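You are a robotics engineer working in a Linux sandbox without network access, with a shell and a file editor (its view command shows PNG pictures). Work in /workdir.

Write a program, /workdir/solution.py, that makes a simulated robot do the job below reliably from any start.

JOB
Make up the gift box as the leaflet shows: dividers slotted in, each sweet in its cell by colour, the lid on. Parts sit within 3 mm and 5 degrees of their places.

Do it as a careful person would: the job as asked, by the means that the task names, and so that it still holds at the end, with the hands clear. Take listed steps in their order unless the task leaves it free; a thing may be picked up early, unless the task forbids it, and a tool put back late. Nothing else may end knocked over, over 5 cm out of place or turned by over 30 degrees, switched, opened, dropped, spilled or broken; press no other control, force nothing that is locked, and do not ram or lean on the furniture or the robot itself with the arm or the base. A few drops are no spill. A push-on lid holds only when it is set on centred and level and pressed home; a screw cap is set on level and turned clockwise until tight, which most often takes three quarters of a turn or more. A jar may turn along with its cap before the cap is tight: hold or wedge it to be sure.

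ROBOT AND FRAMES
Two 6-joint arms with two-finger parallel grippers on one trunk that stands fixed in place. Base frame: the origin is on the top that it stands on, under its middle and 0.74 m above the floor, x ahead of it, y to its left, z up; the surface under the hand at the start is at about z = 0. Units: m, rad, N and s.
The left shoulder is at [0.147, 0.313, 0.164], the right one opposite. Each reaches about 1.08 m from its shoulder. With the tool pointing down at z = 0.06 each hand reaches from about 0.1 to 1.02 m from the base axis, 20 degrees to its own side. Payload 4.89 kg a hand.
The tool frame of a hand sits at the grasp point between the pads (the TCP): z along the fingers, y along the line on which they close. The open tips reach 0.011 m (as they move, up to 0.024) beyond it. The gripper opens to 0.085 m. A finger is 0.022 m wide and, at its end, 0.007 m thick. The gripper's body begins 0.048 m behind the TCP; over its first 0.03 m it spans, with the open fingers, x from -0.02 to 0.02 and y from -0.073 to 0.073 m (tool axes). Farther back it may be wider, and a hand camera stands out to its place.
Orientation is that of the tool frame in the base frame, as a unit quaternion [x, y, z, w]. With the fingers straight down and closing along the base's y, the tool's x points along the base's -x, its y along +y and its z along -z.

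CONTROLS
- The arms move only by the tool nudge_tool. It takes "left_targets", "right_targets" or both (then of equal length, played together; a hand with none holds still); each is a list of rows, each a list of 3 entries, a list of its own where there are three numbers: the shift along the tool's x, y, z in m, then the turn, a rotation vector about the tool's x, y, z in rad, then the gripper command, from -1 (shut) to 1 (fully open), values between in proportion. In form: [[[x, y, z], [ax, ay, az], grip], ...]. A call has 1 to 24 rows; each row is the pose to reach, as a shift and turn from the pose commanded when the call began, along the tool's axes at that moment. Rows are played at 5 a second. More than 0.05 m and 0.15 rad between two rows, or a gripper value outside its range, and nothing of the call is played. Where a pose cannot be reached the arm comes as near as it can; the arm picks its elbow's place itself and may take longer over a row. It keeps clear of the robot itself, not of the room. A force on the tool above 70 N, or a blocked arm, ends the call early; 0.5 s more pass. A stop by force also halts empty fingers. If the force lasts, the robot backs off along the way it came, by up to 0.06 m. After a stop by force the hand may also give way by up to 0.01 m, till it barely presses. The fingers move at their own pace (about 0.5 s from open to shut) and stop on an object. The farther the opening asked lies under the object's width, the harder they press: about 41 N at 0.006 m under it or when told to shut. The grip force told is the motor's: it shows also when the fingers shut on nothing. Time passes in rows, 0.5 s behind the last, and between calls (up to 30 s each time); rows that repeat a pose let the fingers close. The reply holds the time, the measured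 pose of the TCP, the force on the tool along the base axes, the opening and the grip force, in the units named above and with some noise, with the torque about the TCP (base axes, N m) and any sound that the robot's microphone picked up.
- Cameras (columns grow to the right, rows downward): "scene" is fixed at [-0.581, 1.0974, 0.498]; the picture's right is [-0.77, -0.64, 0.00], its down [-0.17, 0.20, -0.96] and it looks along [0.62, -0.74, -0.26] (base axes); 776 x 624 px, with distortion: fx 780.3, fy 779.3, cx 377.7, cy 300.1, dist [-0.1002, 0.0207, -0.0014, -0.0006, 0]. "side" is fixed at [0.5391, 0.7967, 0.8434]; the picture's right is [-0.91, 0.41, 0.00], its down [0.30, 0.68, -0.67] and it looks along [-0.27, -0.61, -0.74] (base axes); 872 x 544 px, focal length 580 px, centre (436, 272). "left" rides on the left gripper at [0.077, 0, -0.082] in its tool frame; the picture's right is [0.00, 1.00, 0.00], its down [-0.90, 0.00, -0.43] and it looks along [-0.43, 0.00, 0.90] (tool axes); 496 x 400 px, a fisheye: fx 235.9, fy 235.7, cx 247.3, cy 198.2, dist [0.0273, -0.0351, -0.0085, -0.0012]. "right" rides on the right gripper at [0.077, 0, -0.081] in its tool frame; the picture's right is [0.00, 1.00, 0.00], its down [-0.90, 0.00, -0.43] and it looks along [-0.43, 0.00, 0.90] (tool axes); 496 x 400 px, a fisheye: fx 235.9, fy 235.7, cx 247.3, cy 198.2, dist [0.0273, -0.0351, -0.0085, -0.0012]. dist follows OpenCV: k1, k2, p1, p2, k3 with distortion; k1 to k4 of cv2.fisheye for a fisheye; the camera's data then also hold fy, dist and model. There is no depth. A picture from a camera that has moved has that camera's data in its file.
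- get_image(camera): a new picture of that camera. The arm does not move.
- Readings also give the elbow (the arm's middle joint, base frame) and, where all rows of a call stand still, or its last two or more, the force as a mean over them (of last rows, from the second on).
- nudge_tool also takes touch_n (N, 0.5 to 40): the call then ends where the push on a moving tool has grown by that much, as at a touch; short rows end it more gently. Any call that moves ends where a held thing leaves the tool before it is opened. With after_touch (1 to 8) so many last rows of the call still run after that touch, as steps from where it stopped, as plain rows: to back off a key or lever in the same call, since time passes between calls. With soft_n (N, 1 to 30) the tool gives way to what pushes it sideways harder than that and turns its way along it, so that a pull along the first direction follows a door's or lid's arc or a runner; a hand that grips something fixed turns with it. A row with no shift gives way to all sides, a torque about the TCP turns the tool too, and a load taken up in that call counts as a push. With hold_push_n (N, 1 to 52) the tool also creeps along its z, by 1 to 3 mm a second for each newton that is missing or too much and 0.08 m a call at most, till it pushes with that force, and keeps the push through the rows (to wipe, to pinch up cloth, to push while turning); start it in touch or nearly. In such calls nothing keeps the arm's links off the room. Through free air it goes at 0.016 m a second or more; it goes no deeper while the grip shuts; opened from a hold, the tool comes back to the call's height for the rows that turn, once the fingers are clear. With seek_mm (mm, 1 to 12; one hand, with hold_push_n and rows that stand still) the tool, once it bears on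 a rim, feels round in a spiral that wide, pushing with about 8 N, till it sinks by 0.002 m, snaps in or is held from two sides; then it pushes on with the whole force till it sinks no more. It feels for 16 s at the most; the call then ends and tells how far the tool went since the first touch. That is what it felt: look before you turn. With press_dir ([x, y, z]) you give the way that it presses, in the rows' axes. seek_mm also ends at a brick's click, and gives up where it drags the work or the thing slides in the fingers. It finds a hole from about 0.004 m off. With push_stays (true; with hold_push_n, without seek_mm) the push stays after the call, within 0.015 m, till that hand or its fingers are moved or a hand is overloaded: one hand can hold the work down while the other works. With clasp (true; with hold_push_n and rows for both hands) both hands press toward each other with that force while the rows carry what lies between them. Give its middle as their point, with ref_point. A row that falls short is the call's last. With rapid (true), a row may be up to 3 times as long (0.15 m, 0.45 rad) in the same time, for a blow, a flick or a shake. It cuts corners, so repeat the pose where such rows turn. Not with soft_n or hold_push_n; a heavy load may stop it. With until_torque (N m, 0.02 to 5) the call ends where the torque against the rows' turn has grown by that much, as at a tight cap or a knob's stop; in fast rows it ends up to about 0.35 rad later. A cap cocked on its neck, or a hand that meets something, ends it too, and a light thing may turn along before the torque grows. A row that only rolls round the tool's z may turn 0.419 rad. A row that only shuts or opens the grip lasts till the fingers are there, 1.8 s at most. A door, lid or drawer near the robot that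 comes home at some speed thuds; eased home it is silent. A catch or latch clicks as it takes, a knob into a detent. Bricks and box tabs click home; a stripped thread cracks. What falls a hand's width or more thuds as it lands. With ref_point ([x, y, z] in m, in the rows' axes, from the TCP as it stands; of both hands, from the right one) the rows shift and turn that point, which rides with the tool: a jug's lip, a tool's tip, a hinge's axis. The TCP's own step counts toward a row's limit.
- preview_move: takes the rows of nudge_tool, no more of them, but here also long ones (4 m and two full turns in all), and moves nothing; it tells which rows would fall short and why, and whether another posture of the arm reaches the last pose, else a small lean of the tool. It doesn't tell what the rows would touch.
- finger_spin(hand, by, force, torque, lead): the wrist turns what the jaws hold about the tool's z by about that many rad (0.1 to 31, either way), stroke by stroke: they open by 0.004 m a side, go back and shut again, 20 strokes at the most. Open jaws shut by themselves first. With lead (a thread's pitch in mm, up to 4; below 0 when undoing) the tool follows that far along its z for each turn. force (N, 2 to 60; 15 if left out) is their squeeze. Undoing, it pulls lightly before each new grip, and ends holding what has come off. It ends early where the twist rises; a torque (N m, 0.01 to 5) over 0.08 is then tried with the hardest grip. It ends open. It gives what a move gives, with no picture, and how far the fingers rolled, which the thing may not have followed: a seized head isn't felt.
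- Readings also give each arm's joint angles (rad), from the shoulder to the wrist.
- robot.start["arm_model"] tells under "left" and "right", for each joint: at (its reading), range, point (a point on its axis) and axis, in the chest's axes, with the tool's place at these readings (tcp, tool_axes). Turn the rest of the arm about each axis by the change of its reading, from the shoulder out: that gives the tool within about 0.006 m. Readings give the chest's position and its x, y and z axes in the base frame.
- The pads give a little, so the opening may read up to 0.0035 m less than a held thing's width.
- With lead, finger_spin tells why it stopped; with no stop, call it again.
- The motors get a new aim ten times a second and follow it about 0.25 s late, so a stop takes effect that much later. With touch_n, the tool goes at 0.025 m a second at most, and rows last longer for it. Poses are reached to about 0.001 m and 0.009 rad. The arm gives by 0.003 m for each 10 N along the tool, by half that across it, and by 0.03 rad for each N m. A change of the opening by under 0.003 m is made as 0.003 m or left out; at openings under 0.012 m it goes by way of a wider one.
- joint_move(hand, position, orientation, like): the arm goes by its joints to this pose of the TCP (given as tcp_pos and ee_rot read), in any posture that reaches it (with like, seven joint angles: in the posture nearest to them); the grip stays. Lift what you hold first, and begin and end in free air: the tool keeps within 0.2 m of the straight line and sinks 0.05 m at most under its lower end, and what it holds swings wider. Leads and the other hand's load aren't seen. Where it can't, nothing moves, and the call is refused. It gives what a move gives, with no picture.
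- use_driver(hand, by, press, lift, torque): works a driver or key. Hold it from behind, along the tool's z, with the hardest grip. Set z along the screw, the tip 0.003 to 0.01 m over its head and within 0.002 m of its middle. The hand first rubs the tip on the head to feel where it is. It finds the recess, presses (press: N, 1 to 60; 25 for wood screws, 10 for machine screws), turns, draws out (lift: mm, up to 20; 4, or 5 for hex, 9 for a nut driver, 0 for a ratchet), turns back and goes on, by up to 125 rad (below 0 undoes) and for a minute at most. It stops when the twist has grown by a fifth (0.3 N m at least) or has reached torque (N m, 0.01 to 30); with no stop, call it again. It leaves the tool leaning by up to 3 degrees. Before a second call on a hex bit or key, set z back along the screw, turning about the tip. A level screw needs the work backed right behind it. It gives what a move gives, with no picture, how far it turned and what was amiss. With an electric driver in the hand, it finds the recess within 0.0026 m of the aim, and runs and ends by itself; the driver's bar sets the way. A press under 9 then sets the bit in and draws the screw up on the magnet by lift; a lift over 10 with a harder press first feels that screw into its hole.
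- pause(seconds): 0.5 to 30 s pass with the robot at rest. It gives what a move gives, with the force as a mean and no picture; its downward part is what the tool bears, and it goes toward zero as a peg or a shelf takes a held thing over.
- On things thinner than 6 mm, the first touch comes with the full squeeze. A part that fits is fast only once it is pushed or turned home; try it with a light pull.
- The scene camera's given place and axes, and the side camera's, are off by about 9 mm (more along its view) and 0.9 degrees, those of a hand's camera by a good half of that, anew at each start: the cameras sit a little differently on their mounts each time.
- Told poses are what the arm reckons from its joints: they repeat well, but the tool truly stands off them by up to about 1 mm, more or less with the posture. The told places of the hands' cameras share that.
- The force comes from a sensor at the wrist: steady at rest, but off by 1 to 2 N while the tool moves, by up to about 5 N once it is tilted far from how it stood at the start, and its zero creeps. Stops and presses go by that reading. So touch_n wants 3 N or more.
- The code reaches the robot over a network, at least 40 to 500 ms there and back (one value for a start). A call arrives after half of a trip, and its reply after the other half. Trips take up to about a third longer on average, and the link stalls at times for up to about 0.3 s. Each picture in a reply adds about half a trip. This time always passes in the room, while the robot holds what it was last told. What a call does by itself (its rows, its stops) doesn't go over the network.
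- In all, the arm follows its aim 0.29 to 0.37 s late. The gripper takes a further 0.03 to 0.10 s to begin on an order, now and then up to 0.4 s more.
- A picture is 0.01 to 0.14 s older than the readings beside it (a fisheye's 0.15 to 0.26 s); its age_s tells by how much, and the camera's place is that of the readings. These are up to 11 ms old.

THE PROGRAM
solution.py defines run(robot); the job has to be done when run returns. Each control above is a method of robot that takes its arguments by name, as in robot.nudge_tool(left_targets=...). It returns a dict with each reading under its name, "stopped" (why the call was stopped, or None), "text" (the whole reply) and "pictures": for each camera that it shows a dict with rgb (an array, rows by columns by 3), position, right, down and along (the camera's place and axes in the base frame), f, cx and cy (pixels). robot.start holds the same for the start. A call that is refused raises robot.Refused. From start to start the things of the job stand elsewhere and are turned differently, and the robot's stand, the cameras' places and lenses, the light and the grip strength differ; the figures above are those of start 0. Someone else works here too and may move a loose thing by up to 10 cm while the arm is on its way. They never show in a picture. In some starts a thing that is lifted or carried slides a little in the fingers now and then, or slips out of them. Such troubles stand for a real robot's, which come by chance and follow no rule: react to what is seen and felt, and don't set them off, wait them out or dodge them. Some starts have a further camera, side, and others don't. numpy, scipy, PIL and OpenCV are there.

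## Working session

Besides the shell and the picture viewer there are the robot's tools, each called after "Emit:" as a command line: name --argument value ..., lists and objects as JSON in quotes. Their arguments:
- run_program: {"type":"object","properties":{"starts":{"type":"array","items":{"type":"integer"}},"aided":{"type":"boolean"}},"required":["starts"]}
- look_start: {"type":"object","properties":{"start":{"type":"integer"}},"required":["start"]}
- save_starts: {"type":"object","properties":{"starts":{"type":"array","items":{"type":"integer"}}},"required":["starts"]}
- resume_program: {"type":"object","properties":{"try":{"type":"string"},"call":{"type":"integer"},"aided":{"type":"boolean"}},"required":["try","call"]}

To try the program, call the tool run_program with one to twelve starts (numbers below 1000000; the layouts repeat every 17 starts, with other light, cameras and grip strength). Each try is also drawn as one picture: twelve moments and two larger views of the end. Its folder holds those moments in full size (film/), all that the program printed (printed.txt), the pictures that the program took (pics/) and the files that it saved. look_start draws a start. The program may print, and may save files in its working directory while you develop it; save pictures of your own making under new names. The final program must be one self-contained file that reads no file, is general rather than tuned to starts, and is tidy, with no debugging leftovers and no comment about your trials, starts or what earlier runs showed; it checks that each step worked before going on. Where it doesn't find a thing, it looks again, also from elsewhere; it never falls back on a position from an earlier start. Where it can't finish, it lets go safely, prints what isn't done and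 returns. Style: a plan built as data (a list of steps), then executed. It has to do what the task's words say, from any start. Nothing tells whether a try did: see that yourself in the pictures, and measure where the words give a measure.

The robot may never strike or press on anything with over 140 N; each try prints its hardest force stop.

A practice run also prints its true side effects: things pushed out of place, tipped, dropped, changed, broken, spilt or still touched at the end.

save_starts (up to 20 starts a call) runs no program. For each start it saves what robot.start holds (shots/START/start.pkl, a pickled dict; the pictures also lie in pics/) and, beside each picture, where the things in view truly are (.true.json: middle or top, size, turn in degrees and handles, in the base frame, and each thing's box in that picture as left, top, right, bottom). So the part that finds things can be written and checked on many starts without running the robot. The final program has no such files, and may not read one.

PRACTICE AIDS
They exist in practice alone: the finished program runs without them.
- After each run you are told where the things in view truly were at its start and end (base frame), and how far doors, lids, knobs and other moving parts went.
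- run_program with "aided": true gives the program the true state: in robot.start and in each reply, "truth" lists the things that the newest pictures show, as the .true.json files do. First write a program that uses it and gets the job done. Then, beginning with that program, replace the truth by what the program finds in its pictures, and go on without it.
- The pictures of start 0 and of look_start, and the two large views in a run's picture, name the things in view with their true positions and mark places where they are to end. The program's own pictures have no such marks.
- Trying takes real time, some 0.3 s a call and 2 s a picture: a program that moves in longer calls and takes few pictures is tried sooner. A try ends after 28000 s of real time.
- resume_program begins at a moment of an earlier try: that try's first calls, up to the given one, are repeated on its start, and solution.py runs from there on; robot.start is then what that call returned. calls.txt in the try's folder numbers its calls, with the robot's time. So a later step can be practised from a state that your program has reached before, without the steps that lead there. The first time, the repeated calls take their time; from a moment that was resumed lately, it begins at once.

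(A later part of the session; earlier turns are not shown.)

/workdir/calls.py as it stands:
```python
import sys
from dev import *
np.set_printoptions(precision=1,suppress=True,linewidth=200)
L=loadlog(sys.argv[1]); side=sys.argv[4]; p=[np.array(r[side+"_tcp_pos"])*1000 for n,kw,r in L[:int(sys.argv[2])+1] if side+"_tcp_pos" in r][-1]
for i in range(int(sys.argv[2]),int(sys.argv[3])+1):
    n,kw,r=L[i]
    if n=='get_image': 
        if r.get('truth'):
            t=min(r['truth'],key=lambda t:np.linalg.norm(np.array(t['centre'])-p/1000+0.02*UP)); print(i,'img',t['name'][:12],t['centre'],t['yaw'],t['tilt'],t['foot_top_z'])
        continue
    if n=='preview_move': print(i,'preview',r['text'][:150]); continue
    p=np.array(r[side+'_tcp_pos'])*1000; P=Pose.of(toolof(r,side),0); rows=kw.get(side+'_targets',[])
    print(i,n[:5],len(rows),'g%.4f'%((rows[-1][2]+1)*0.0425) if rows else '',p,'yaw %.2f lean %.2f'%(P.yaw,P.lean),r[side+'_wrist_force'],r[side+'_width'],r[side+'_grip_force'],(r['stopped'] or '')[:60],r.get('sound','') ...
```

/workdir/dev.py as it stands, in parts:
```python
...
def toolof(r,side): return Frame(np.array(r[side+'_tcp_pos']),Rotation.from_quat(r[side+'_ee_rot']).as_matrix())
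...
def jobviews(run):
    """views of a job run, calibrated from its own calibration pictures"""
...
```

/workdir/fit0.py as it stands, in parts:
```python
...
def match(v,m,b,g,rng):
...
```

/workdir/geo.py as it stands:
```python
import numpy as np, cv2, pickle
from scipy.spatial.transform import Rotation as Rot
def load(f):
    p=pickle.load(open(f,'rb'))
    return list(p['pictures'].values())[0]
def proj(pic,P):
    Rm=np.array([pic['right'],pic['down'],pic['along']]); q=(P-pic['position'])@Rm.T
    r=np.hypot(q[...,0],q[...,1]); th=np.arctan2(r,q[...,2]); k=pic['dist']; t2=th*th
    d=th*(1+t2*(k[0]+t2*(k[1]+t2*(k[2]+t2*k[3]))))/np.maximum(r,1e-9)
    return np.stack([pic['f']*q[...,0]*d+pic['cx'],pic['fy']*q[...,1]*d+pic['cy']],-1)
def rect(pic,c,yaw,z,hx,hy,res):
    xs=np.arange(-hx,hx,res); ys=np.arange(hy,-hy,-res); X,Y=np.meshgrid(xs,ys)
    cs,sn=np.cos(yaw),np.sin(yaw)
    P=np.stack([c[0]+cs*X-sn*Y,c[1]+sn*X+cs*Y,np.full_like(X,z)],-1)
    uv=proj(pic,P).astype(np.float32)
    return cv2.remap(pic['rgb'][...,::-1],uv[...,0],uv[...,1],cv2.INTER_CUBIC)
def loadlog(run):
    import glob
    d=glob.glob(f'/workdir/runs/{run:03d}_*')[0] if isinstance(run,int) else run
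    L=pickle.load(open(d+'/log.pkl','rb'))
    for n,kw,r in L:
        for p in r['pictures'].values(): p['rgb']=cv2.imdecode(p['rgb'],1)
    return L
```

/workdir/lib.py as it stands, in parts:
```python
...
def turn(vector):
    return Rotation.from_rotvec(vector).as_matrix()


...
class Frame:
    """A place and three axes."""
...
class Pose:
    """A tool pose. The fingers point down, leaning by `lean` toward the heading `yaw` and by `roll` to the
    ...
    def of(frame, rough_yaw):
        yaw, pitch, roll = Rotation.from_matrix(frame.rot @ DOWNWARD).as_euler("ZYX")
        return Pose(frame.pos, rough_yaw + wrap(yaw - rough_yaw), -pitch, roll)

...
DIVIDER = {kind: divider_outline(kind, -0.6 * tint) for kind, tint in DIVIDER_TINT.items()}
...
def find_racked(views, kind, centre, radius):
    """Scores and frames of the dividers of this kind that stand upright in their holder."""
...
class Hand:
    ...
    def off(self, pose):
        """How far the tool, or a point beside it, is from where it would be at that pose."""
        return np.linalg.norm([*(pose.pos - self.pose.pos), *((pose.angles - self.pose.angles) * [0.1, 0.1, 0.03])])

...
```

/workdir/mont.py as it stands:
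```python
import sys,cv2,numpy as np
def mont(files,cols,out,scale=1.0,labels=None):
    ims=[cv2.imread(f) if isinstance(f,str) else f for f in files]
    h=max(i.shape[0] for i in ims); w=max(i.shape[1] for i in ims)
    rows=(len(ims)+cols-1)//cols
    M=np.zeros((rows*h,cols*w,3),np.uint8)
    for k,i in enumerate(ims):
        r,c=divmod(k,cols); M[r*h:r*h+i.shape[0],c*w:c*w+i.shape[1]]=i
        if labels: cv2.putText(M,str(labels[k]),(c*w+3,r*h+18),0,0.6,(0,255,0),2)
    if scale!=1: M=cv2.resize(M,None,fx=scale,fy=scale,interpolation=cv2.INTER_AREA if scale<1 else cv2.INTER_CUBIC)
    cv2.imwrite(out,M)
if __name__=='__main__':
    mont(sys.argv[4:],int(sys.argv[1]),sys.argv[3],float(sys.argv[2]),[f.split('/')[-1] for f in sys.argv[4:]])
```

View /workdir/v/a.png

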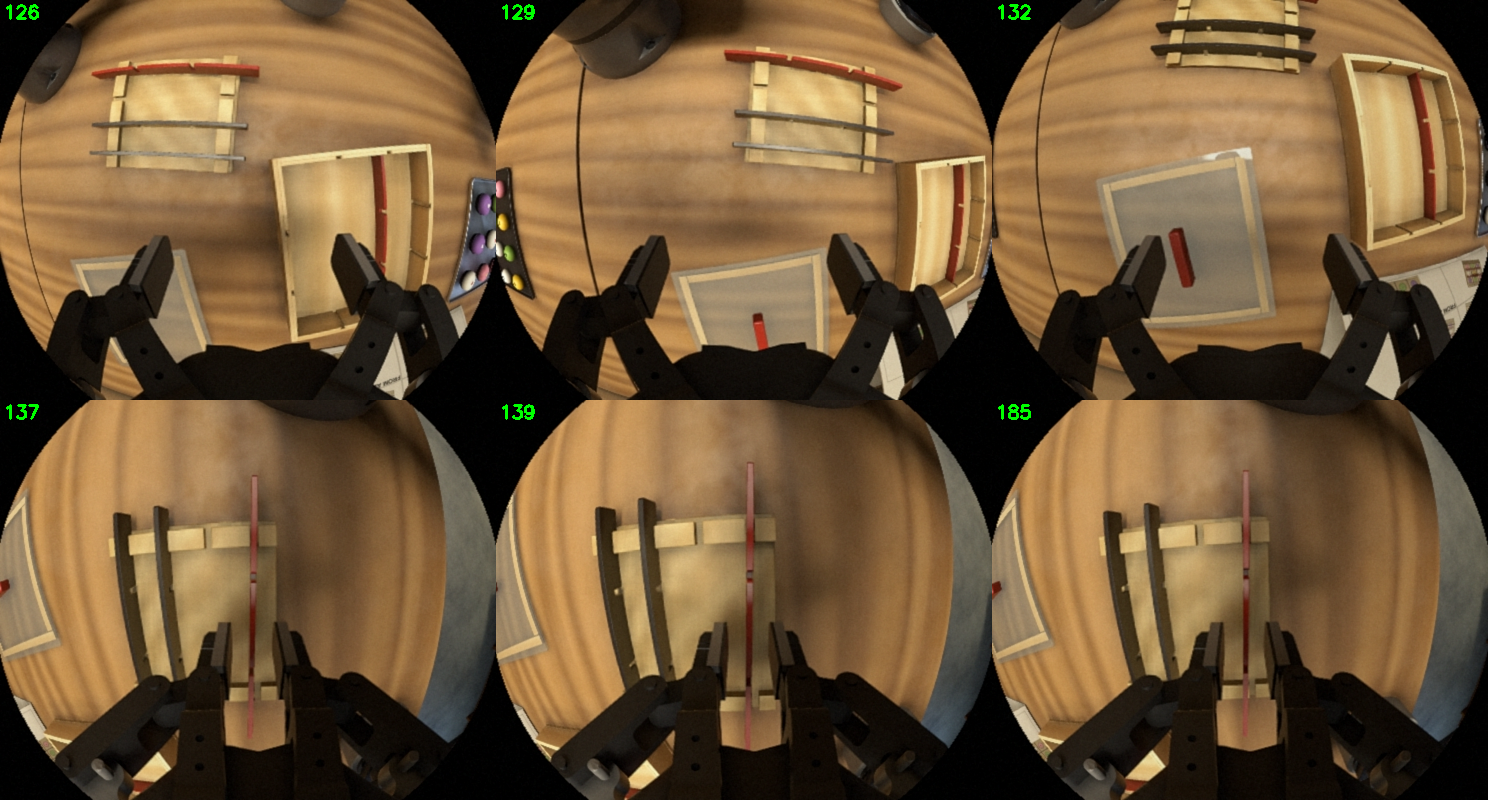

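```bash
cd /workdir && grep -n -B12 -A10 TROUBLE runs/018_start0/notes.txt | tail -28 | cut -c1-140; echo; grep -B8 -A8 TROUBLE runs/018_start12/notes.txt | grep -v sink| cut -c1-140; echo;  grep -B3 -A6 TROUBLE runs/018_start6/notes.txt | grep -v sink| cut -c1-140
```

```text
84-180 stray short 0.526 0.020 [212.2,-181.8,58.3] [-0.,0.2,1.]
85-183 grip False [1.4,-0.2,-0.] [0.,-0.8,32.2] 0.037
86-185 divider 0.865 [1.9,1.9,0.] [-0.,0.,0.004]
87-187 divider 0.794 [0.085,0.041,0.] [-0.,-0.,-0.]
--
286-641 down [0.051,-0.026,0.3] 2.150 0.040 5.000
287-645 track 1.000 1.000 [0.04,-0.365,0.] -0.002
288-645 in cell purple -1 -1 [-0.456,-0.432,0.] 1.128
289-645 STEP put the green sweet in row 3, cell 2
290-652 sweet green -0.300 [0.4,0.7,0.] 1.199
291-654 sweet green -0.300 [0.084,-0.185,0.] 1.139
292-656 pinch 38.700 39.700 0.900
293-659 pinch 37.664 39.700 4.600
294-679 down [0.3,-0.6,-1.6] 2.990 0.040 4.000
295-684 sweet green 0 [-0.3,-0.6,0.] 1.240
296-686 sweet green 0 [0.305,0.291,0.] 1.073
297-688 pinch 38.700 39.700 1.900
298:692 TROUBLE the left fingers were stopped: stopped in row 3 (left hand): the held thing left the tool; the commanded pose is now the mea
299-697 STEP put the green sweet in row 3, cell 2
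300-712 sweet green 0 [0.6,-0.2,0.] 1.202
301-714 sweet green 0 [-0.101,-0.05,0.] 1.147
302-716 pinch 38.700 39.700 1.600
303-718 pinch 37.914 39.700 5.700
304-723 track 0.903 0.817 [0.184,-0.038,0.] 0.001
305-737 down [0.5,0.1,0.4] 2.870 0.040 3.900
306-741 track 1.000 1.000 [0.206,-0.455,0.] 0.002
307-741 in cell green 0 -1 [-0.1,0.6,0.] 1.196
308-741 STEP put the pink sweet in row 3, cell 3

307 home True 6.099 0.018
311 track 0.981 0.948 [-0.245,-0.344,0.] -0.000
311 seated 0.955 [0.,-0.357,0.]
311 STEP slot in the first short divider
333 TROUBLE the short divider is out of reach
337 STEP slot in the first short divider
345 grip False [-1.7,-0.,0.] [0.,0.,32.] 0.111
347 divider 0.930 [0.4,1.8,0.] [0.,0.,-0.008]
351 divider 0.930 [-0.039,-0.092,0.] [0.,0.,0.]
360 reached [-0.339,0.356,0.4] 0.080
361 clamp 0.004 18.700
367 track 0.896 0.806 [0.6,1.5,0.] -0.003
378 level 0.100 [-0.,-0.003] 9.000
--
677 pinch 38.700 39.700 1.900
679 pinch 38.021 39.700 2.200
681 pinch 37.450 39.700 3.800
685 track 1.000 1.000 [0.238,0.112,0.] 0.000
698 down [-0.,-0.4,0.8] 2.620 0.040 4.500
702 track 0.996 0.992 [-0.031,0.022,0.] -0.000
702 in cell yellow 0 0 [-0.144,-0.392,0.] 1.698
702 STEP put the white sweet in row 2, cell 3
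707 TROUBLE the white sweet is not where it was seen
711 STEP put the white sweet in row 2, cell 3
717 sweet white 0 [0.41,0.183,0.] 1.035
719 sweet white 0 [-0.328,0.031,0.] 0.960
721 pinch 38.700 39.700 0.900
723 pinch 37.664 39.700 3.200
727 track 0.937 0.867 [0.18,-0.031,0.] 0.002
741 down [-0.232,-0.265,0.] 2.350 0.040 3.100
745 track 1.000 1.000 [-0.255,0.328,0.] -0.002

53 stray short 0.792 2.944 [251.8,-279.8,24.] [0.,-0.1,1.]
53 stray short 0.638 0.086 [185.8,-219.7,28.3] [0.,-1.,0.]
53 stray short 0.541 -0.210 [206.3,-193.,29.7] [-0.,1.,0.]
53 TROUBLE no long divider was found
55 STEP slot in the first long divider
64 grip False [0.9,-0.3,0.] [0.,0.,32.2] 0.128
66 divider 0.960 [1.9,-0.1,0.] [0.,0.,0.002]
68 divider 0.929 [0.137,-0.08,0.] [0.,0.,-0.]
77 reached [0.321,-0.478,0.183] 0.470
78 clamp 0.004 36.100
```

```bash
cd /workdir && cat > acc.py <<'E'
import sys,re,pickle,numpy as np
np.set_printoptions(precision=1,suppress=True,linewidth=200)
allb=[]
for d in sys.argv[1:]:
    log=pickle.load(open(d+'/log.pkl','rb')); N=open(d+'/notes.txt').read().splitlines()
    k=[i for i,l in enumerate(N) if 'STEP check' in l][0]; rows=[]
    for l in N[k:]:
        m=re.match(r'(\d+) in cell (\w+) (\S+) (\S+) (\[.*\])',l)
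        if not m: continue
        T=log[int(m[1])][2]['truth']; box=[t for t in T if 'wooden' in t['name']][0]
        S=[t for t in T if 'mochi' in t['name'] and np.hypot(*(np.array(t['centre'])-box['centre'])[:2])<0.12]
        best=None
        # finer yaw from dividers and sweets is not known: use both flips
        meas=np.array(eval(m[5]))[:2]; cell=np.array([float(m[3]),float(m[4])])
        tcp=[r for n,kw,r in log[:int(m[1])] if 'left_tcp_pos' in r][-1]['left_tcp_pos']
        t=min(S,key=lambda t:np.hypot(*(np.array(t['centre'])-tcp)[:2]))
        for f in (0,180):
            a=np.radians(box['yaw']+f); R=np.array([[np.cos(a),-np.sin(a)],[np.sin(a),np.cos(a)]])
            e=(np.array(t['centre'])-box['centre'])[:2]@R*1000-cell*[70,62]
            if best is None and abs(e).max()<10 and (cell.any() or np.cos(a)>0): best=(e,R)
        if best is None: continue
        rows.append((meas,best[0],best[1]@(meas-best[0])))
    A=np.array(rows); allb.append(A)
    print(d,'meas max %.1f'%np.linalg.norm(A[:,0],axis=1).max(),'true max %.1f'%np.linalg.norm(A[:,1],axis=1).max(),'bias(world)',A[:,2].mean(0),'sd',A[:,2].std(0), 'drags',sum(' drag ' in l for l in N), 'meas mean',A[:,0].mean(0))
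E
python3 acc.py runs/017_* runs/018_*
```

```text
runs/017_start1 meas max 1.3 true max 1.5 bias(world) [-0.4  0.6] sd [0.4 0.3] drags 0 meas mean [ 0.1 -0. ]
runs/017_start11 meas max 1.6 true max 2.0 bias(world) [ 0.3 -0.2] sd [0.5 0.4] drags 0 meas mean [0.2 0.2]
runs/017_start7 meas max 1.0 true max 1.5 bias(world) [-0.2  0.2] sd [0.4 0.5] drags 0 meas mean [-0. -0.]
runs/018_start0 meas max 1.8 true max 1.9 bias(world) [ 0.1 -0.2] sd [0.5 0.5] drags 1 meas mean [-0.6 -0.1]
runs/018_start10 meas max 1.2 true max 1.0 bias(world) [-0.3  0.4] sd [0.5 0.3] drags 0 meas mean [-0.2  0.3]
runs/018_start12 meas max 1.5 true max 1.9 bias(world) [-0.4 -0.3] sd [0.6 0.5] drags 0 meas mean [ 0.3 -0.2]
runs/018_start15 meas max 1.1 true max 1.2 bias(world) [-0.5 -0.3] sd [0.4 0.3] drags 0 meas mean [-0.2 -0.1]
runs/018_start16 meas max 0.7 true max 2.1 bias(world) [0.3 0.4] sd [0.5 0.6] drags 0 meas mean [0.1 0.2]
runs/018_start2 meas max 1.0 true max 1.6 bias(world) [0.4 0.5] sd [0.5 0.6] drags 0 meas mean [0.1 0.1]
runs/018_start3 meas max 1.1 true max 1.0 bias(world) [0.  0.1] sd [0.4 0.4] drags 0 meas mean [0.  0.1]
runs/018_start4 meas max 1.1 true max 1.7 bias(world) [ 0.2 -0.2] sd [0.3 0.2] drags 0 meas mean [-0.  0.]
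runs/018_start5 meas max 1.0 true max 1.4 bias(world) [0.4 0. ] sd [0.5 0.5] drags 0 meas mean [0.1 0.3]
runs/018_start6 meas max 1.1 true max 2.2 bias(world) [0.2 0.5] sd [0.6 0.7] drags 0 meas mean [0.1 0.2]
runs/018_start8 meas max 1.7 true max 2.4 bias(world) [-0.8 -0.1] sd [0.4 0.4] drags 1 meas mean [-0.  -0.2]
runs/018_start9 meas max 1.2 true max 1.3 bias(world) [-0.4 -0.1] sd [0.2 0.3] drags 0 meas mean [0.2 0.2]
```

```bash
cd /workdir && python3 calls.py runs/018_start0 686 699 left | cut -c1-220; python3 calls.py runs/018_start12 311 316 right | cut -c1-250;  python3 calls.py runs/018_start12 702 708 left | cut -c1-200; python3 - <<'E'
from dev import *
V,L=jobviews('runs/018_start12')
k=[i for i in sorted(V) if 27<i<45]; print(k)
for kind in DIVIDER: print(kind,[(round(s,2),f.pos.round(3),round(f.yaw,2)) for s,f in find_racked([V[k[0]],V[k[1]]],kind,np.array([0.23,-0.28,0]),0.25)])
for i in (702,707,717):
    print(i,[(t['name'][:6],t['centre']) for t in L[i][2].get('truth',[]) if 'white' in t['name'] or 'tray' in t['name']])
V,L=jobviews('runs/018_start6')
k=[i for i in sorted(V) if 27<i<66]; print(k)
for i in k: print(i,[(t['name'][:6],t['centre']) for t in V[i].truth if 'long' in t['name']])
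for a,b in zip(k,k[1:]):
  print(a,b,[(round(s,2),f.pos.round(3),round(f.yaw,2)) for s,f in find_racked([V[a],V[b]],'long',np.array([0.23,-0.28,0]),0.25)])
E
```

```text
686 img green mochi  [0.45, 0.406, 0.02] 111.0 0 [0.004, 0.035]
687 nudge 15 g0.0530 [449.7 406.5  32.1] yaw 0.33 lean -0.00 [-0.2, 0.2, 1.3] 0.0527 0.1   []
688 nudge 3 g0.0387 [449.7 406.5  32.1] yaw 0.33 lean -0.00 [0.1, 0.1, 1.4] 0.0397 1.9   []
689 nudge 3 g0.0437 [449.7 406.5  32.1] yaw 0.33 lean -0.00 [0.0, 0.3, 1.4] 0.0443 0.0   []
690 nudge 3 g0.0380 [449.7 406.5  31.9] yaw 0.33 lean -0.00 [0.3, 0.3, 1.3] 0.0397 9.5 stopped in row 3 (left hand): the held thing left the tool;   []
691 nudge 3 g0.0380 [449.8 406.5  32.1] yaw 0.33 lean -0.00 [-0.5, 0.7, 2.0] 0.0397 8.9 stopped in row 3 (left hand): the held thing left the tool;   []
692 nudge 3 g0.0380 [449.8 406.5  32.3] yaw 0.33 lean -0.00 [0.0, 0.6, 1.1] 0.0397 3.0 stopped in row 3 (left hand): the held thing left the tool;   []
693 pause 0  [449.7 406.5  32.5] yaw 0.33 lean -0.00 [-0.3, 0.2, 1.1] 0.0397 2.5   []
694 nudge 3 g0.0447 [449.7 406.5  32.5] yaw 0.33 lean -0.00 [-0.3, 0.5, 0.8] 0.045 0.0   []
695 nudge 7 g0.0447 [449.4 406.5  71.6] yaw 0.33 lean -0.00 [-0.4, -0.2, 0.4] 0.045 0.0   []
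696 nudge 4 g0.0447 [449.5 406.4 140.6] yaw 0.33 lean -0.00 [-0.1, 1.0, 0.5] 0.045 0.0   []
697 pause 0  [449.5 406.4 140.4] yaw 0.33 lean -0.00 [0.0, 0.9, 0.0] 0.045 0.0   []
698 preview every row is in reach
699 nudge 7 g0.0850 [360.3 301.  219.8] yaw -0.00 lean -0.30 [-0.5, -0.1, 0.4] 0.0849 0.2   []
311 img long divider [0.337, -0.154, 0.018] -5.0 0 [0.006, 0.03]
312 preview right hand would fall short: row 2, 3, 7, 8, 9, 10, 11, 12, 13, 14 (row 2: the arm would meet the robot's body; short by 0.072 m and 0.0 rad; another 
313 preview right hand would fall short: row 2, 3 (row 2: the arm would meet the robot's body; short by 0.072 m and 0.0 rad; another posture of the arm reaches th
314 preview right hand would fall short: row 2, 3, 7 (row 2: the arm would meet the robot's body; short by 0.072 m and 0.0 rad; another posture of the arm reaches
315 preview right hand would fall short: row 2, 3 (row 2: the arm would meet the robot's body; short by 0.072 m and 0.0 rad; another posture of the arm reaches th
316 preview right hand would fall short: row 2, 3, 8, 9, 10, 11, 12, 13, 14, 15 (row 2: the arm would meet the robot's body; short by 0.072 m and 0.0 rad; another
702 img wooden gift  [0.339, -0.123, 0.023] 175.0 0 [0.0, 0.046]
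703 preview every row is in reach
704 nudge 13 g0.0530 [409.6 154.6  87.6] yaw -0.34 lean -0.00 [-1.0, 0.3, 0.4] 0.0531 0.0   []
705 img white mochi  [0.38, 0.226, 0.02] 111.0 0 [0.004, 0.035]
706 nudge 3 g0.0530 [409.7 154.4  70.9] yaw -0.34 lean -0.00 [-0.4, -0.5, 0.6] 0.0531 0.1   []
707 img white mochi  [0.38, 0.226, 0.02] 111.0 0 [0.004, 0.035]
708 pause 0  [409.7 154.4  71. ] yaw -0.34 lean -0.00 [-0.6, -0.6, 0.8] 0.0531 0.0   []
[28, 31, 34]
long [(np.float32(2.02), array([ 0.216, -0.402,  0.008]), np.float64(1.47)), (np.float32(1.96), array([ 0.25 , -0.405,  0.008]), np.float64(1.47))]
short [(np.float32(2.27), array([ 0.284, -0.408,  0.008]), np.float64(1.47)), (np.float32(2.22), array([ 0.318, -0.411,  0.008]), np.float64(1.47))]
702 [('white ', [0.27, -0.119, 0.022]), ('white ', [0.38, 0.226, 0.02])]
707 [('white ', [0.27, -0.119, 0.022]), ('white ', [0.38, 0.226, 0.02]), ('sweets', [0.324, 0.214, 0.006])]
717 [('white ', [0.27, -0.119, 0.022]), ('white ', [0.38, 0.226, 0.02]), ('sweets', [0.324, 0.214, 0.006])]
[35, 38, 41, 44, 47, 50, 53, 58, 61]
35 [('long d', [0.169, -0.218, 0.02]), ('long d', [0.197, -0.238, 0.02])]
38 [('long d', [0.169, -0.218, 0.02]), ('long d', [0.197, -0.238, 0.02])]
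41 [('long d', [0.169, -0.218, 0.02]), ('long d', [0.197, -0.238, 0.02])]
44 [('long d', [0.169, -0.218, 0.02]), ('long d', [0.197, -0.238, 0.02])]
47 [('long d', [0.169, -0.218, 0.02]), ('long d', [0.197, -0.238, 0.02])]
50 [('long d', [0.169, -0.218, 0.02]), ('long d', [0.197, -0.238, 0.02])]
53 [('long d', [0.169, -0.218, 0.02]), ('long d', [0.197, -0.238, 0.02])]
58 [('long d', [0.169, -0.218, 0.02]), ('long d', [0.197, -0.238, 0.02])]
61 [('long d', [0.169, -0.218, 0.02]), ('long d', [0.197, -0.238, 0.02])]
35 38 [(np.float32(2.25), array([ 0.195, -0.24 ,  0.008]), np.float64(0.92)), (np.float32(2.22), array([ 0.168, -0.219,  0.008]), np.float64(0.92))]
38 41 [(np.float32(2.41), array([ 0.197, -0.24 ,  0.008]), np.float64(0.94)), (np.float32(2.32), array([ 0.169, -0.22 ,  0.008]), np.float64(0.94))]
41 44 [(np.float32(2.58), array([ 0.169, -0.219,  0.008]), np.float64(0.94)), (np.float32(2.49), array([ 0.197, -0.24 ,  0.008]), np.float64(0.94))]
44 47 [(np.float32(2.49), array([ 0.169, -0.219,  0.008]), np.float64(0.94)), (np.float32(1.95), array([ 0.177, -0.264,  0.008]), np.float64(0.94))]
47 50 [(np.float32(2.59), array([ 0.196, -0.239,  0.008]), np.float64(0.94)), (np.float32(2.51), array([ 0.169, -0.218,  0.008]), np.float64(0.94))]
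50 53 [(np.float32(2.65), array([ 0.195, -0.239,  0.008]), np.float64(0.94))]
53 58 [(np.float32(2.46), array([ 0.195, -0.239,  0.008]), np.float64(0.94)), (np.float32(2.44), array([ 0.168, -0.219,  0.008]), np.float64(0.94))]
58 61 [(np.float32(2.66), array([ 0.195, -0.239,  0.008]), np.float64(0.94)), (np.float32(2.46), array([ 0.168, -0.219,  0.008]), np.float64(0.94))]
```

```bash
cd /workdir && python3 - <<'E'
from dev import *
np.set_printoptions(precision=2,suppress=True,linewidth=200)
def show(run,i,side='right'):
    L=loadlog(run); last=[r for n,kw,r in L[:i] if side+'_tcp_pos' in r][-1]; T=toolof(last,side)
    print(run,i,T.pos,Pose.of(T,0).angles,last[side+'_joint angles'])
    n,kw,r=L[i]; print(r['text'][:600])
    for k,row in enumerate(kw[side+'_targets']):
        F=T@Frame(np.array(row[0]),turn(row[1])); print('  ',k+1,F.pos,Pose.of(F,0).angles)
show('runs/018_start12',313); show('runs/018_start6',28); show('runs/018_start6',29)
import glob
for d in sorted(glob.glob('runs/01[78]_*')):
    L=loadlog(d); g=[(r['left_grip_force'],i) for i,(n,kw,r) in enumerate(L) if 'left_grip_force' in r and r['left_width']>0.03]
    N=open(d+'/notes.txt').read().splitlines(); c=[l.split()[-1] for l in N if ' clamp ' in l][0]
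    print(d,c,sorted(g)[::-1][:6], sum('left the tool' in (r.get('stopped') or '') for n,kw,r in L))
E
```

```text
runs/018_start12 313 [ 0.29 -0.15  0.1 ] [ 3.06 -0.66  0.  ] [0.815, -0.077, 0.0, 2.676, 3.047, 2.07, -2.365]
right hand would fall short: row 2, 3 (row 2: the arm would meet the robot's body; short by 0.072 m and 0.0 rad; another posture of the arm reaches the last pose)
   1 [ 0.29 -0.15  0.11] [ 3.06 -0.66  0.  ]
   2 [ 0.33 -0.27  0.11] [ 3.06 -0.66  0.  ]
   3 [ 0.33 -0.27  0.11] [ 2.53 -0.44  0.  ]
   4 [ 0.33 -0.27  0.11] [ 2.01 -0.22  0.  ]
   5 [ 0.33 -0.27  0.11] [ 1.48 -0.    0.  ]
   6 [ 0.37 -0.41  0.11] [ 1.48 -0.    0.  ]
   7 [ 0.32 -0.41  0.11] [ 1.48 -0.    0.  ]
   8 [ 0.32 -0.41  0.09] [ 1.48 -0.    0.  ]
   9 [ 0.31 -0.41  0.04] [ 1.48 -0.    0.  ]
   10 [ 0.31 -0.41  0.09] [ 1.48 -0.    0.  ]
runs/018_start6 28 [0.29 0.04 0.12] [-3.14 -0.3   0.  ] [0.967, 0.162, 0.0, 2.1, 2.436, 1.817, -2.201]
right hand would fall short: row 4, 5 (row 4: joint 6 at its end (1 is at the shoulder); short by 0.042 m and 2.897 rad; another posture of the arm reaches the last pose)
   1 [ 0.29 -0.03  0.15] [ 2.36 -0.3   0.  ]
   2 [ 0.3  -0.1   0.19] [ 1.57 -0.3   0.  ]
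   3 [ 0.3  -0.17  0.22] [ 0.79 -0.3   0.  ]
   4 [ 0.31 -0.24  0.26] [ 0.  -0.3  0. ]
   5 [ 0.29 -0.25  0.26] [ 0.  -0.3  0. ]
runs/018_start6 29 [0.29 0.04 0.12] [-3.14 -0.3   0.  ] [0.967, 0.162, 0.0, 2.1, 2.436, 1.817, -2.201]
right hand would fall short: row 4 (row 4: joint 6 at its end (1 is at the shoulder); short by 0.06 m and 3.176 rad; another posture of the arm reaches the last pose)
   1 [ 0.31 -0.05  0.15] [ 2.36 -0.3   0.  ]
   2 [ 0.33 -0.14  0.19] [ 1.57 -0.3   0.  ]
   3 [ 0.36 -0.24  0.22] [ 0.79 -0.3   0.  ]
   4 [ 0.38 -0.33  0.26] [ 0.  -0.3  0. ]
runs/017_start1 35.000 [(6.4, 585), (6.4, 571), (6.4, 570), (6.2, 573), (6.1, 581), (6.1, 541)] 1
runs/017_start11 17.900 [(4.9, 450), (4.7, 458), (4.6, 447), (4.5, 451), (4.4, 459), (4.3, 449)] 2
runs/017_start7 37.600 [(6.6, 565), (6.3, 567), (6.2, 572), (6.1, 569), (6.1, 564), (6.1, 560)] 4
runs/018_start0 36.800 [(9.5, 690), (8.9, 691), (5.7, 718), (5.6, 472), (5.4, 568), (5.4, 505)] 9
runs/018_start10 17.500 [(5.0, 563), (5.0, 549), (4.9, 555), (4.9, 552), (4.7, 564), (4.7, 557)] 1
runs/018_start12 19.000 [(4.5, 698), (4.5, 690), (4.3, 692), (4.1, 697), (4.1, 564), (4.1, 563)] 0
runs/018_start15 35.200 [(9.1, 748), (9.1, 736), (9.0, 741), (8.9, 749), (8.9, 742), (8.8, 739)] 2
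runs/018_start16 36.800 [(10.9, 554), (10.7, 570), (10.6, 562), (10.6, 557), (10.5, 573), (10.5, 566)] 9
runs/018_start2 19.400 [(4.9, 667), (4.8, 672), (4.6, 673), (4.6, 470), (4.5, 666), (4.5, 663)] 0
runs/018_start3 36.800 [(6.6, 503), (6.5, 502), (6.3, 644), (6.3, 518), (6.2, 519), (6.2, 505)] 2
runs/018_start4 35.100 [(5.9, 474), (5.7, 600), (5.6, 598), (5.4, 466), (5.2, 563), (5.2, 464)] 1
runs/018_start5 34.900 [(6.1, 587), (6.0, 602), (5.9, 598), (5.9, 593), (5.9, 592), (5.9, 362)] 3
runs/018_start6 36.100 [(6.6, 643), (6.6, 640), (6.4, 648), (6.4, 637), (6.1, 636), (6.0, 647)] 2
runs/018_start8 31.200 [(8.8, 619), (6.1, 500), (6.0, 509), (5.7, 510), (5.7, 508), (5.6, 492)] 2
runs/018_start9 19.700 [(4.3, 378), (4.2, 385), (4.2, 382), (4.1, 728), (4.1, 384), (3.9, 508)] 1
```

```bash
cd /workdir && python3 - <<'E'
from dev import *
import glob
for d in sorted(glob.glob('runs/01[78]_*')):
    L=loadlog(d); N=open(d+'/notes.txt').read().splitlines(); c=float([l.split()[-1] for l in N if ' clamp ' in l][0])
    if c<25 and d[-2:]!='t2': continue
    out=[];cur=[]
    for l in N:
        w=l.split()
        if w[1]=='pinch': cur.append('%.1f:%.1f(%.1f)'%(float(w[2]),float(w[4]),float(w[3])))
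        elif cur: out.append(' '.join(cur)); cur=[]
    print(d[5:],' | '.join(out))
E
python3 calls.py runs/018_start16 548 575 left | cut -c1-150;python3 calls.py runs/018_start15 728 740 left | cut -c1-150
```

```text
017_start1 38.7:2.5(39.5) | 38.7:0.0(38.7) 37.3:5.0(38.7) | 38.7:0.0(39.3) 37.3:4.6(38.7) | 38.7:0.5(39.3) 37.5:4.6(39.3) | 38.7:0.6(38.7) 37.6:2.3(38.7) | 38.7:1.7(39.5) 38.0:3.6(39.5) | 38.7:0.0(38.7) 37.3:1.6(38.5) 36.6:5.6(38.5) | 38.7:0.0(38.7) 37.3:1.5(38.5) 36.5:5.9(38.5) | 38.7:1.2(39.5) 37.8:4.2(39.5) | 38.7:2.4(39.5) | 38.7:0.1(39.3) 37.4:4.0(39.3) | 38.7:2.0(39.5) 38.1:3.2(39.5) | 38.7:2.2(39.5) 38.1:3.7(39.5) | 38.7:1.1(39.5) 37.7:5.5(39.5)
017_start7 38.7:2.5(39.7) | 38.7:0.1(39.2) 37.4:4.4(38.9) | 38.7:0.6(39.7) 37.6:5.2(39.7) | 38.7:2.0(39.7) 38.1:3.1(39.7) | 38.7:0.0(38.9) 37.3:3.8(38.3) | 38.7:0.1(38.9) 37.4:1.2(38.3) 36.5:6.0(38.3) | 38.7:1.6(39.7) 37.9:2.3(39.7) | 38.7:0.0(38.9) 37.3:4.1(38.9) | 38.7:1.3(39.7) 37.8:5.3(39.7) | 38.7:1.5(39.7) 37.9:5.3(39.7) | 38.7:1.6(39.7) 37.9:4.0(39.7) | 38.7:1.1(39.2) 37.7:3.2(39.2)
018_start0 38.7:0.0(39.1) 37.3:3.1(38.7) | 38.7:1.5(39.7) 37.9:4.6(39.7) | 38.7:1.3(39.7) 37.8:4.8(39.7) | 38.7:1.1(39.7) 37.7:3.9(39.1) | 38.7:0.6(38.7) 37.6:1.9(38.7) 36.9:4.7(38.7) | 38.7:1.9(39.7) 38.0:4.5(39.7) | 38.7:2.0(39.7) 38.1:3.8(39.7) | 38.7:0.9(39.7) 37.7:4.6(39.7) | 38.7:1.9(39.7) | 38.7:1.6(39.7) 37.9:5.7(39.7) | 38.7:2.6(39.7)
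018_start15 38.7:1.1(39.4) 37.7:4.8(39.4) | 38.7:0.0(38.8) 37.3:1.9(38.4) 36.7:4.4(38.4) | 38.7:0.6(39.1) 37.6:3.3(39.1) | 38.7:2.1(39.4) 38.1:2.7(39.4) | 38.7:0.0(38.8) 37.3:1.6(38.8) 36.6:5.5(38.8) | 38.7:0.2(39.1) 37.4:5.0(39.1) | 38.7:0.2(38.4) 37.4:2.0(38.4) 36.8:4.4(38.4) | 38.7:0.0(38.8) 37.3:2.0(38.8) 36.7:5.1(38.8) | 38.7:1.5(39.4) 37.9:4.6(39.4) | 38.7:0.4(39.1) 37.5:4.8(39.1) | 38.7:2.0(39.4) 38.1:2.9(39.4) | 38.7:1.1(39.4) 37.7:4.6(39.4) | 38.7:8.3(39.4)
018_start16 38.7:1.4(38.7) 37.8:2.0(38.7) 37.2:3.3(38.7) | 38.7:0.5(39.6) 37.5:5.5(39.6) | 38.7:0.1(38.7) 37.4:3.2(38.7) | 38.7:8.2(39.6) | 38.7:1.6(39.6) 37.9:3.9(39.6) | 38.7:2.1(39.6) 38.1:4.4(39.6) | 38.7:1.4(39.6) 37.8:0.1(48.0) 36.5:10.9(39.6) | 38.7:0.1(38.7) 37.4:1.8(38.7) 36.7:8.3(38.7) | 38.7:2.0(39.6) 38.1:4.0(39.6) | 38.7:0.1(38.7) 37.4:1.1(38.5) 36.4:6.1(38.5) | 38.7:2.0(39.6) 38.1:4.5(39.6)
018_start2 38.7:1.3(39.2) 37.8:2.0(39.2) 37.2:2.7(39.2) | 38.7:0.8(39.6) 37.6:3.4(39.6) | 38.7:0.0(38.9) 37.3:2.6(38.5) | 38.7:0.5(39.6) 37.5:2.5(39.6) | 38.7:0.7(40.0) 37.6:3.6(39.6) | 38.7:0.3(39.6) 37.5:3.6(39.6) | 38.7:0.6(39.6) 37.6:3.4(39.6) | 38.7:0.8(39.6) 37.6:2.7(39.6) | 38.7:0.8(40.0) 37.6:3.8(40.0) | 38.7:0.0(39.2) 37.3:2.8(39.2) | 38.7:1.5(40.0) 37.9:2.2(40.0) 37.3:4.2(40.0) | 38.7:1.1(39.6) 37.7:3.1(39.6)
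018_start3 38.7:2.8(39.5) | 38.7:0.2(39.3) 37.4:4.2(39.3) | 38.7:1.6(39.5) 37.9:4.1(39.5) | 38.7:0.0(38.7) 37.3:3.6(38.7) | 38.7:0.1(38.7) 37.4:1.4(38.5) 36.5:5.4(38.5) | 38.7:1.6(39.5) 37.9:3.4(39.5) | 38.7:0.6(39.3) 37.6:3.8(39.3) | 38.7:3.2(39.5) | 38.7:0.5(39.5) 37.5:5.8(39.5) | 38.7:1.7(39.5) 38.0:3.3(39.5) | 38.7:0.2(39.3) 37.4:4.6(38.7)
018_start4 38.7:2.5(39.6) | 38.7:1.5(39.6) 37.9:3.9(39.6) | 38.7:1.3(39.6) 37.8:5.0(39.6) | 38.7:0.5(39.2) 37.5:4.6(39.2) | 38.7:2.0(39.6) 38.1:2.9(39.6) | 38.7:2.0(39.6) 38.1:3.0(39.6) | 38.7:1.4(39.6) 37.8:4.9(39.6) | 38.7:0.5(39.2) 37.5:5.0(39.2) | 38.7:1.9(39.6) 38.0:2.9(39.6) | 38.7:0.1(39.2) 37.4:4.1(39.2)
018_start5 38.7:2.4(39.6) | 38.7:1.1(39.6) 37.7:5.3(39.6) | 38.7:3.3(39.6) | 38.7:1.1(39.6) 37.7:5.4(39.6) | 38.7:0.1(39.3) 37.4:4.9(39.3) | 38.7:1.1(39.3) 37.7:2.8(39.3) | 38.7:2.0(39.6) 38.1:3.4(39.6) | 38.7:1.4(39.6) 37.8:4.8(39.6) | 38.7:0.1(38.8) 37.4:1.4(38.8) 36.5:5.6(38.8) | 38.7:0.2(39.3) 37.4:4.9(39.3) | 38.7:2.8(39.6) | 38.7:0.0(39.3) 37.3:4.6(39.3)
018_start6 38.7:2.9(39.4) | 38.7:0.0(38.8) 37.3:4.5(38.8) | 38.7:0.8(39.1) 37.6:3.9(39.1) | 38.7:0.8(38.8) 37.6:2.4(38.8) | 38.7:0.7(39.4) 37.6:5.2(39.4) | 38.7:0.0(38.8) 37.3:1.7(38.4) 36.6:4.8(38.4) | 38.7:0.0(38.8) 37.3:1.7(38.4) 36.6:4.7(38.4) | 38.7:1.6(39.4) 37.9:4.8(39.4) | 38.7:0.0(38.8) 37.3:1.8(38.8) 36.6:6.0(38.8) | 38.7:1.6(39.4) 37.9:4.4(39.4) | 38.7:1.1(39.4) 37.7:4.2(39.4)
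018_start8 38.7:0.4(38.5) 37.5:2.8(38.5) | 38.7:0.1(39.2) 37.4:4.2(39.2) | 38.7:2.3(39.5) | 38.7:0.1(39.2) 37.4:3.0(38.5) | 38.7:1.0(39.9) 37.7:4.9(39.9) | 38.7:0.1(38.8) 37.4:1.1(38.8) 36.4:5.6(38.8) | 38.7:1.4(39.5) 37.8:4.8(39.5) | 38.7:0.1(39.2) 37.4:4.0(39.2) | 38.7:0.1(39.5) 37.4:4.0(39.5) | 38.7:0.1(38.8) 37.4:2.3(38.8) | 38.7:2.6(39.5) | 38.7:1.2(39.5) 37.8:5.5(39.5)
548 nudge 15 g0.0530 [342.3 328.3  31.5] yaw 0.15 lean 0.00 [1.7, 1.4, -0.8] 0.0528 0.0   []
549 nudge 3 g0.0387 [342.3 328.3  31.5] yaw 0.15 lean 0.00 [1.9, 1.3, -1.0] 0.0396 1.4   []
550 nudge 3 g0.0437 [342.3 328.3  31.5] yaw 0.15 lean 0.00 [2.0, 1.3, -1.0] 0.0444 0.0   []
551 nudge 3 g0.0378 [342.3 328.3  31.6] yaw 0.15 lean 0.00 [1.7, 1.2, -0.8] 0.0396 9.6 stopped in row 3 (left hand): the held thing left the tool;   [
552 nudge 3 g0.0378 [342.2 328.2  31.7] yaw 0.15 lean 0.00 [1.6, 1.3, -1.1] 0.048 0.1   []
553 nudge 3 g0.0428 [342.3 328.2  31.8] yaw 0.15 lean 0.00 [1.9, 1.5, -1.0] 0.0429 0.0   []
554 nudge 3 g0.0365 [342.3 328.2  32. ] yaw 0.15 lean 0.00 [1.8, 1.6, -0.6] 0.0396 10.9   []
555 nudge 7 g0.0365 [342.  328.2  88.5] yaw 0.15 lean 0.00 [1.9, 1.5, -1.7] 0.0396 10.4   []
556 preview every row is in reach
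557 nudge 22 g0.0365 [357.1  10.1  88.3] yaw -0.70 lean 0.00 [1.6, 1.5, -1.2] 0.0396 10.6   []
558 img white mochi  [0.357, 0.01, 0.076] -34.0 0 [0.061, 0.092]
559 nudge 4 g0.0365 [357.   10.3  64.5] yaw -0.69 lean 0.00 [1.7, 1.2, -1.2] 0.0396 10.4   []
560 nudge 2 g0.0365 [357.1  10.   62.9] yaw -0.69 lean -0.01 [2.1, 1.4, -1.3] 0.0396 10.3   []
561 pause 0  [357.1  10.   63. ] yaw -0.69 lean -0.01 [1.9, 1.3, -1.4] 0.0396 10.3   []
562 nudge 11 g0.0365 [357.4  10.2  44.4] yaw -0.70 lean 0.00 [1.6, 0.9, -0.8] 0.0396 10.6   []
563 nudge 3 g0.0365 [357.4  10.2  44.5] yaw -0.70 lean 0.00 [1.3, 1.2, -0.9] 0.0396 10.1   []
564 nudge 3 g0.0365 [357.5  10.2  43.4] yaw -0.70 lean 0.00 [1.6, 1.1, -1.0] 0.0396 10.4   []
565 nudge 3 g0.0365 [357.5  10.1  42.2] yaw -0.70 lean 0.00 [1.7, 0.9, -1.1] 0.0396 10.4   []
566 nudge 3 g0.0365 [357.6  10.2  41.1] yaw -0.70 lean 0.00 [1.9, 1.3, -1.2] 0.0396 10.5   []
567 nudge 3 g0.0365 [357.7  10.1  39.8] yaw -0.70 lean 0.00 [1.9, 1.4, -1.2] 0.0396 10.1   []
568 nudge 3 g0.0365 [357.4  10.   38.7] yaw -0.70 lean 0.00 [1.8, 1.8, -0.9] 0.0396 10.2   []
569 nudge 3 g0.0365 [357.4  10.1  37.6] yaw -0.70 lean 0.00 [1.8, 1.7, -0.9] 0.0396 10.4   []
570 nudge 3 g0.0365 [357.4  10.   36.4] yaw -0.70 lean 0.00 [1.7, 1.7, -1.2] 0.0396 10.7   []
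571 nudge 3 g0.0365 [357.2   9.9  35.3] yaw -0.70 lean 0.00 [1.7, 1.5, -1.2] 0.0396 10.4   []
572 nudge 3 g0.0365 [357.6   9.8  34.2] yaw -0.70 lean 0.00 [1.5, 1.3, -0.9] 0.0396 10.1   []
573 nudge 3 g0.0365 [357.7   9.7  33.8] yaw -0.69 lean 0.00 [1.2, 1.3, 1.7] 0.0396 10.5   []
574 nudge 3 g0.0436 [357.8   9.9  32.7] yaw -0.69 lean 0.00 [1.8, 1.7, -1.2] 0.0436 0.1   []
575 nudge 8 g0.0436 [357.4  10.   82.3] yaw -0.69 lean 0.00 [1.8, 1.0, -1.4] 0.0436 0.0   []
728 nudge 18 g0.0530 [358.9 401.3  88.3] yaw 0.40 lean 0.00 [0.5, -0.9, 0.7] 0.0527 0.1   []
729 img pink mochi s [0.36, 0.403, 0.02] -152.0 0 [0.004, 0.035]
730 nudge 3 g0.0530 [360.2 402.5  71.6] yaw 0.41 lean -0.00 [0.8, -0.4, 0.6] 0.0527 0.1   []
731 img pink mochi s [0.36, 0.403, 0.02] -152.0 0 [0.004, 0.035]
732 nudge 15 g0.0530 [359.5 402.7  31.5] yaw 0.41 lean -0.00 [0.7, -1.5, 0.1] 0.0527 0.0   []
733 nudge 3 g0.0387 [359.5 402.7  31.6] yaw 0.40 lean -0.00 [0.9, -0.8, 0.2] 0.0394 8.3   []
734 nudge 7 g0.0387 [358.9 402.2  88.1] yaw 0.40 lean -0.00 [1.0, -0.4, -0.6] 0.0394 8.5   []
735 preview every row is in reach
736 nudge 14 g0.0387 [401.8  66.6  88. ] yaw 0.54 lean 0.00 [0.9, -0.2, -0.8] 0.0394 9.1   []
737 img pink mochi s [0.402, 0.067, 0.076] -144.0 0 [0.06, 0.092]
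738 nudge 4 g0.0387 [403.2  66.   64.3] yaw 0.54 lean -0.00 [0.9, -0.4, -0.4] 0.0394 8.6   []
739 nudge 2 g0.0387 [402.1  66.6  63.1] yaw 0.54 lean -0.00 [0.7, -0.3, -0.2] 0.0394 8.8   []
740 pause 0  [402.2  66.6  63.1] yaw 0.54 lean -0.00 [0.9, -0.5, 0.0] 0.0394 8.7   []
```

```bash
cd /workdir && sed -n '545,552p' runs/018_start16/calls.txt | cut -c1-150; cat resume.py; cat > solution.py <<'E'
def run(robot):
    for grip in (-1, 0.3):
        r = robot.nudge_tool(left_targets=[[[0,0,0],[0,0,0],grip]]*10)
        print(r["left_width"], r["left_grip_force"], r["stopped"])
    robot.nudge_tool(left_targets=[[[0,0,-0.02*k],[0,0,0],0.3] for k in range(1,8)])
    robot.get_image(camera="left")
E
```

```text
545 867.5 s get_image
546 869.1 s nudge_tool
547 869.3 s get_image
548 873.3 s nudge_tool
549 875.0 s nudge_tool
550 876.7 s nudge_tool
551 878.6 s nudge_tool
552 880.7 s nudge_tool

def resume(robot):
    if 'arm_model' in robot.start and 'left' in robot.start.get('pictures',{}) and 'right' in robot.start['pictures']: return
    s = dict(robot.pause(seconds=0.5)); s['pictures'] = {}
    for c in ('left','right'): s['pictures'].update(robot.get_image(camera=c)['pictures'])
    s['arm_model'] = {'left': {'point': [[0.06,0.42,0]]}, 'right': {'point': [[0.06,-0.42,0]]}}
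    robot.start = s
```

Emit:
resume_program --try "018_start16" --call 548 --aided true

```text
start 16: the program ran to its end; ended at 882 s after 4 calls; force stops 0; side effects: none; picture: runs/019_start16/film.png
truly, at the start (base frame, m): wooden gift box middle [0.289, -0.004, 0.023], turned -169.0 degrees; long divider middle [0.193, -0.279, 0.02], turned -73.0 degrees; short divider middle [0.258, -0.26, 0.02], turned -73.0 degrees; long divider middle [0.225, -0.269, 0.02], turned -73.0 degrees; short divider middle [0.291, -0.25, 0.02], turned -73.0 degrees; pink mochi sweet middle [0.416, 0.32, 0.02], turned -97.0 degrees; green mochi sweet middle [0.351, 0.402, 0.02], turned -60.0 degrees; purple mochi sweet middle [0.26, 0.263, 0.02], turned -23.0 degrees; white mochi sweet middle [0.342, 0.328, 0.02], turned 14.0 degrees; yellow mochi sweet middle [0.277, 0.41, 0.02], turned 51.0 degrees; white mochi sweet middle [0.407, 0.246, 0.02], turned 88.0 degrees; purple mochi sweet middle [0.334, 0.255, 0.02], turned 125.0 degrees; green mochi sweet middle [0.269, 0.337, 0.02], turned 162.0 degrees; pink mochi sweet middle [0.424, 0.393, 0.02], turned -161.0 degrees; clear lid middle [0.539, -0.372, 0.016], turned 109.0 degrees; gift box leaflet middle [0.614, 0.092, 0.133], turned -91.0 degrees
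truly, at the end (base frame, m): wooden gift box middle [0.289, -0.004, 0.023], turned -169.0 degrees; long divider middle [0.283, 0.026, 0.018], turned -168.0 degrees; short divider middle [0.324, 0.002, 0.018], turned 101.0 degrees; long divider middle [0.296, -0.035, 0.018], turned -169.0 degrees; short divider middle [0.255, -0.011, 0.018], turned 101.0 degrees; pink mochi sweet middle [0.207, 0.042, 0.022], turned 140.0 degrees; green mochi sweet middle [0.277, 0.057, 0.022], turned -123.0 degrees; purple mochi sweet middle [0.26, 0.263, 0.02], turned -23.0 degrees; white mochi sweet middle [0.342, 0.328, 0.02], turned 14.0 degrees; yellow mochi sweet middle [0.289, -0.004, 0.022], turned -6.0 degrees; white mochi sweet middle [0.221, -0.018, 0.022], turned -22.0 degrees; purple mochi sweet middle [0.345, 0.07, 0.022], turned 92.0 degrees; green mochi sweet middle [0.269, 0.337, 0.02], turned 162.0 degrees; pink mochi sweet middle [0.424, 0.393, 0.02], turned -161.0 degrees; clear lid middle [0.539, -0.372, 0.016], turned 109.0 degrees; sweets tray middle [0.342, 0.328, 0.006], turned -97.0 degrees
0.0396 40.0 None
0.0557 0.1 None
```

```bash
cd /workdir && ls runs/019_start16/pics runs/019_start16/film | head -30; python3 - <<'E'
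import cv2,glob
f=sorted(glob.glob('/workdir/runs/019_start16/pics/*left.png'))[-1]
im=cv2.imread(f); cv2.imwrite('/workdir/v/a.png',cv2.resize(im[80:320,100:400],None,fx=3,fy=3,interpolation=cv2.INTER_CUBIC))
E
```

```text
runs/019_start16/film:
00_0s.png
01_44s.png
02_78s.png
03_114s.png
04_161s.png
05_230s.png
06_286s.png
07_394s.png
08_540s.png
09_669s.png
10_785s.png
11_882s.png

runs/019_start16/pics:
608_left.json
608_left.png
```

View /workdir/v/a.png

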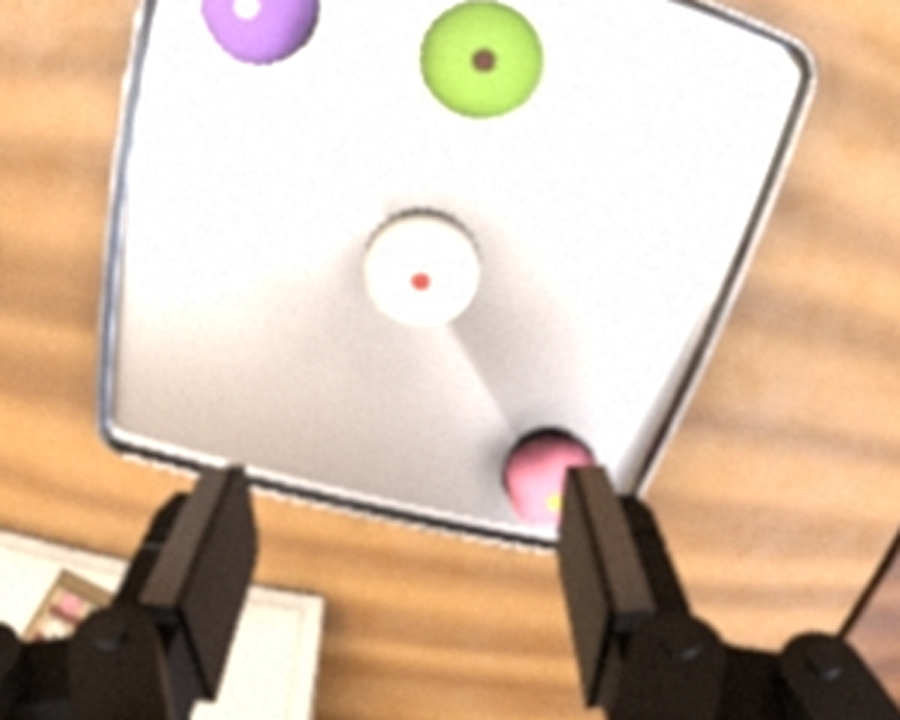

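```bash
cd /workdir && cat > solution.py <<'E'
import numpy as np, pickle
def run(robot):
    rnd=np.random.default_rng(1); out=[]; off=np.zeros(2); 
    def g(w): return 2*w/0.085-1
    def still(w,n=3): return robot.nudge_tool(left_targets=[[[0,0,0],[0,0,0],g(w)]]*n)
    yaw=0
    for k in range(360):
        mode=k%6; asked=[0.0387,0.038][(k//6)%2]
        dy=rnd.uniform(-0.0008,0.0008); dyaw=rnd.uniform(-0.12,0.12)-0.3*yaw; dyaw=np.clip(dyaw,-0.14,0.14); yaw+=dyaw
        still(0.053)
        robot.nudge_tool(left_targets=[[[0,dy-off[0],0],[0,0,dyaw],g(0.053)]]*3); off[0]=dy
        if mode==0: r=still(asked)
        elif mode==1: still(asked+0.0032); r=still(asked)
        elif mode==2: still(asked+0.005); r=still(asked)
        elif mode==3: r=still(asked,1)
        elif mode==4: still(asked+0.0032); r=still(asked,1)
        elif mode==5: r=robot.nudge_tool(left_targets=[[[0,0,0],[0,0,0],g(asked+0.0031*j)] for j in (3,2,1,0)])
        p=robot.pause(seconds=0.5)
        out.append((mode,asked,dy,r['left_width'],r['left_grip_force'],bool(r['stopped']),p['left_width'],p['left_grip_force'],r['left_tcp_pos'][2]))
    still(0.053)
    pickle.dump(out,open('out.pkl','wb'))
E
```

```text
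(no output)
```

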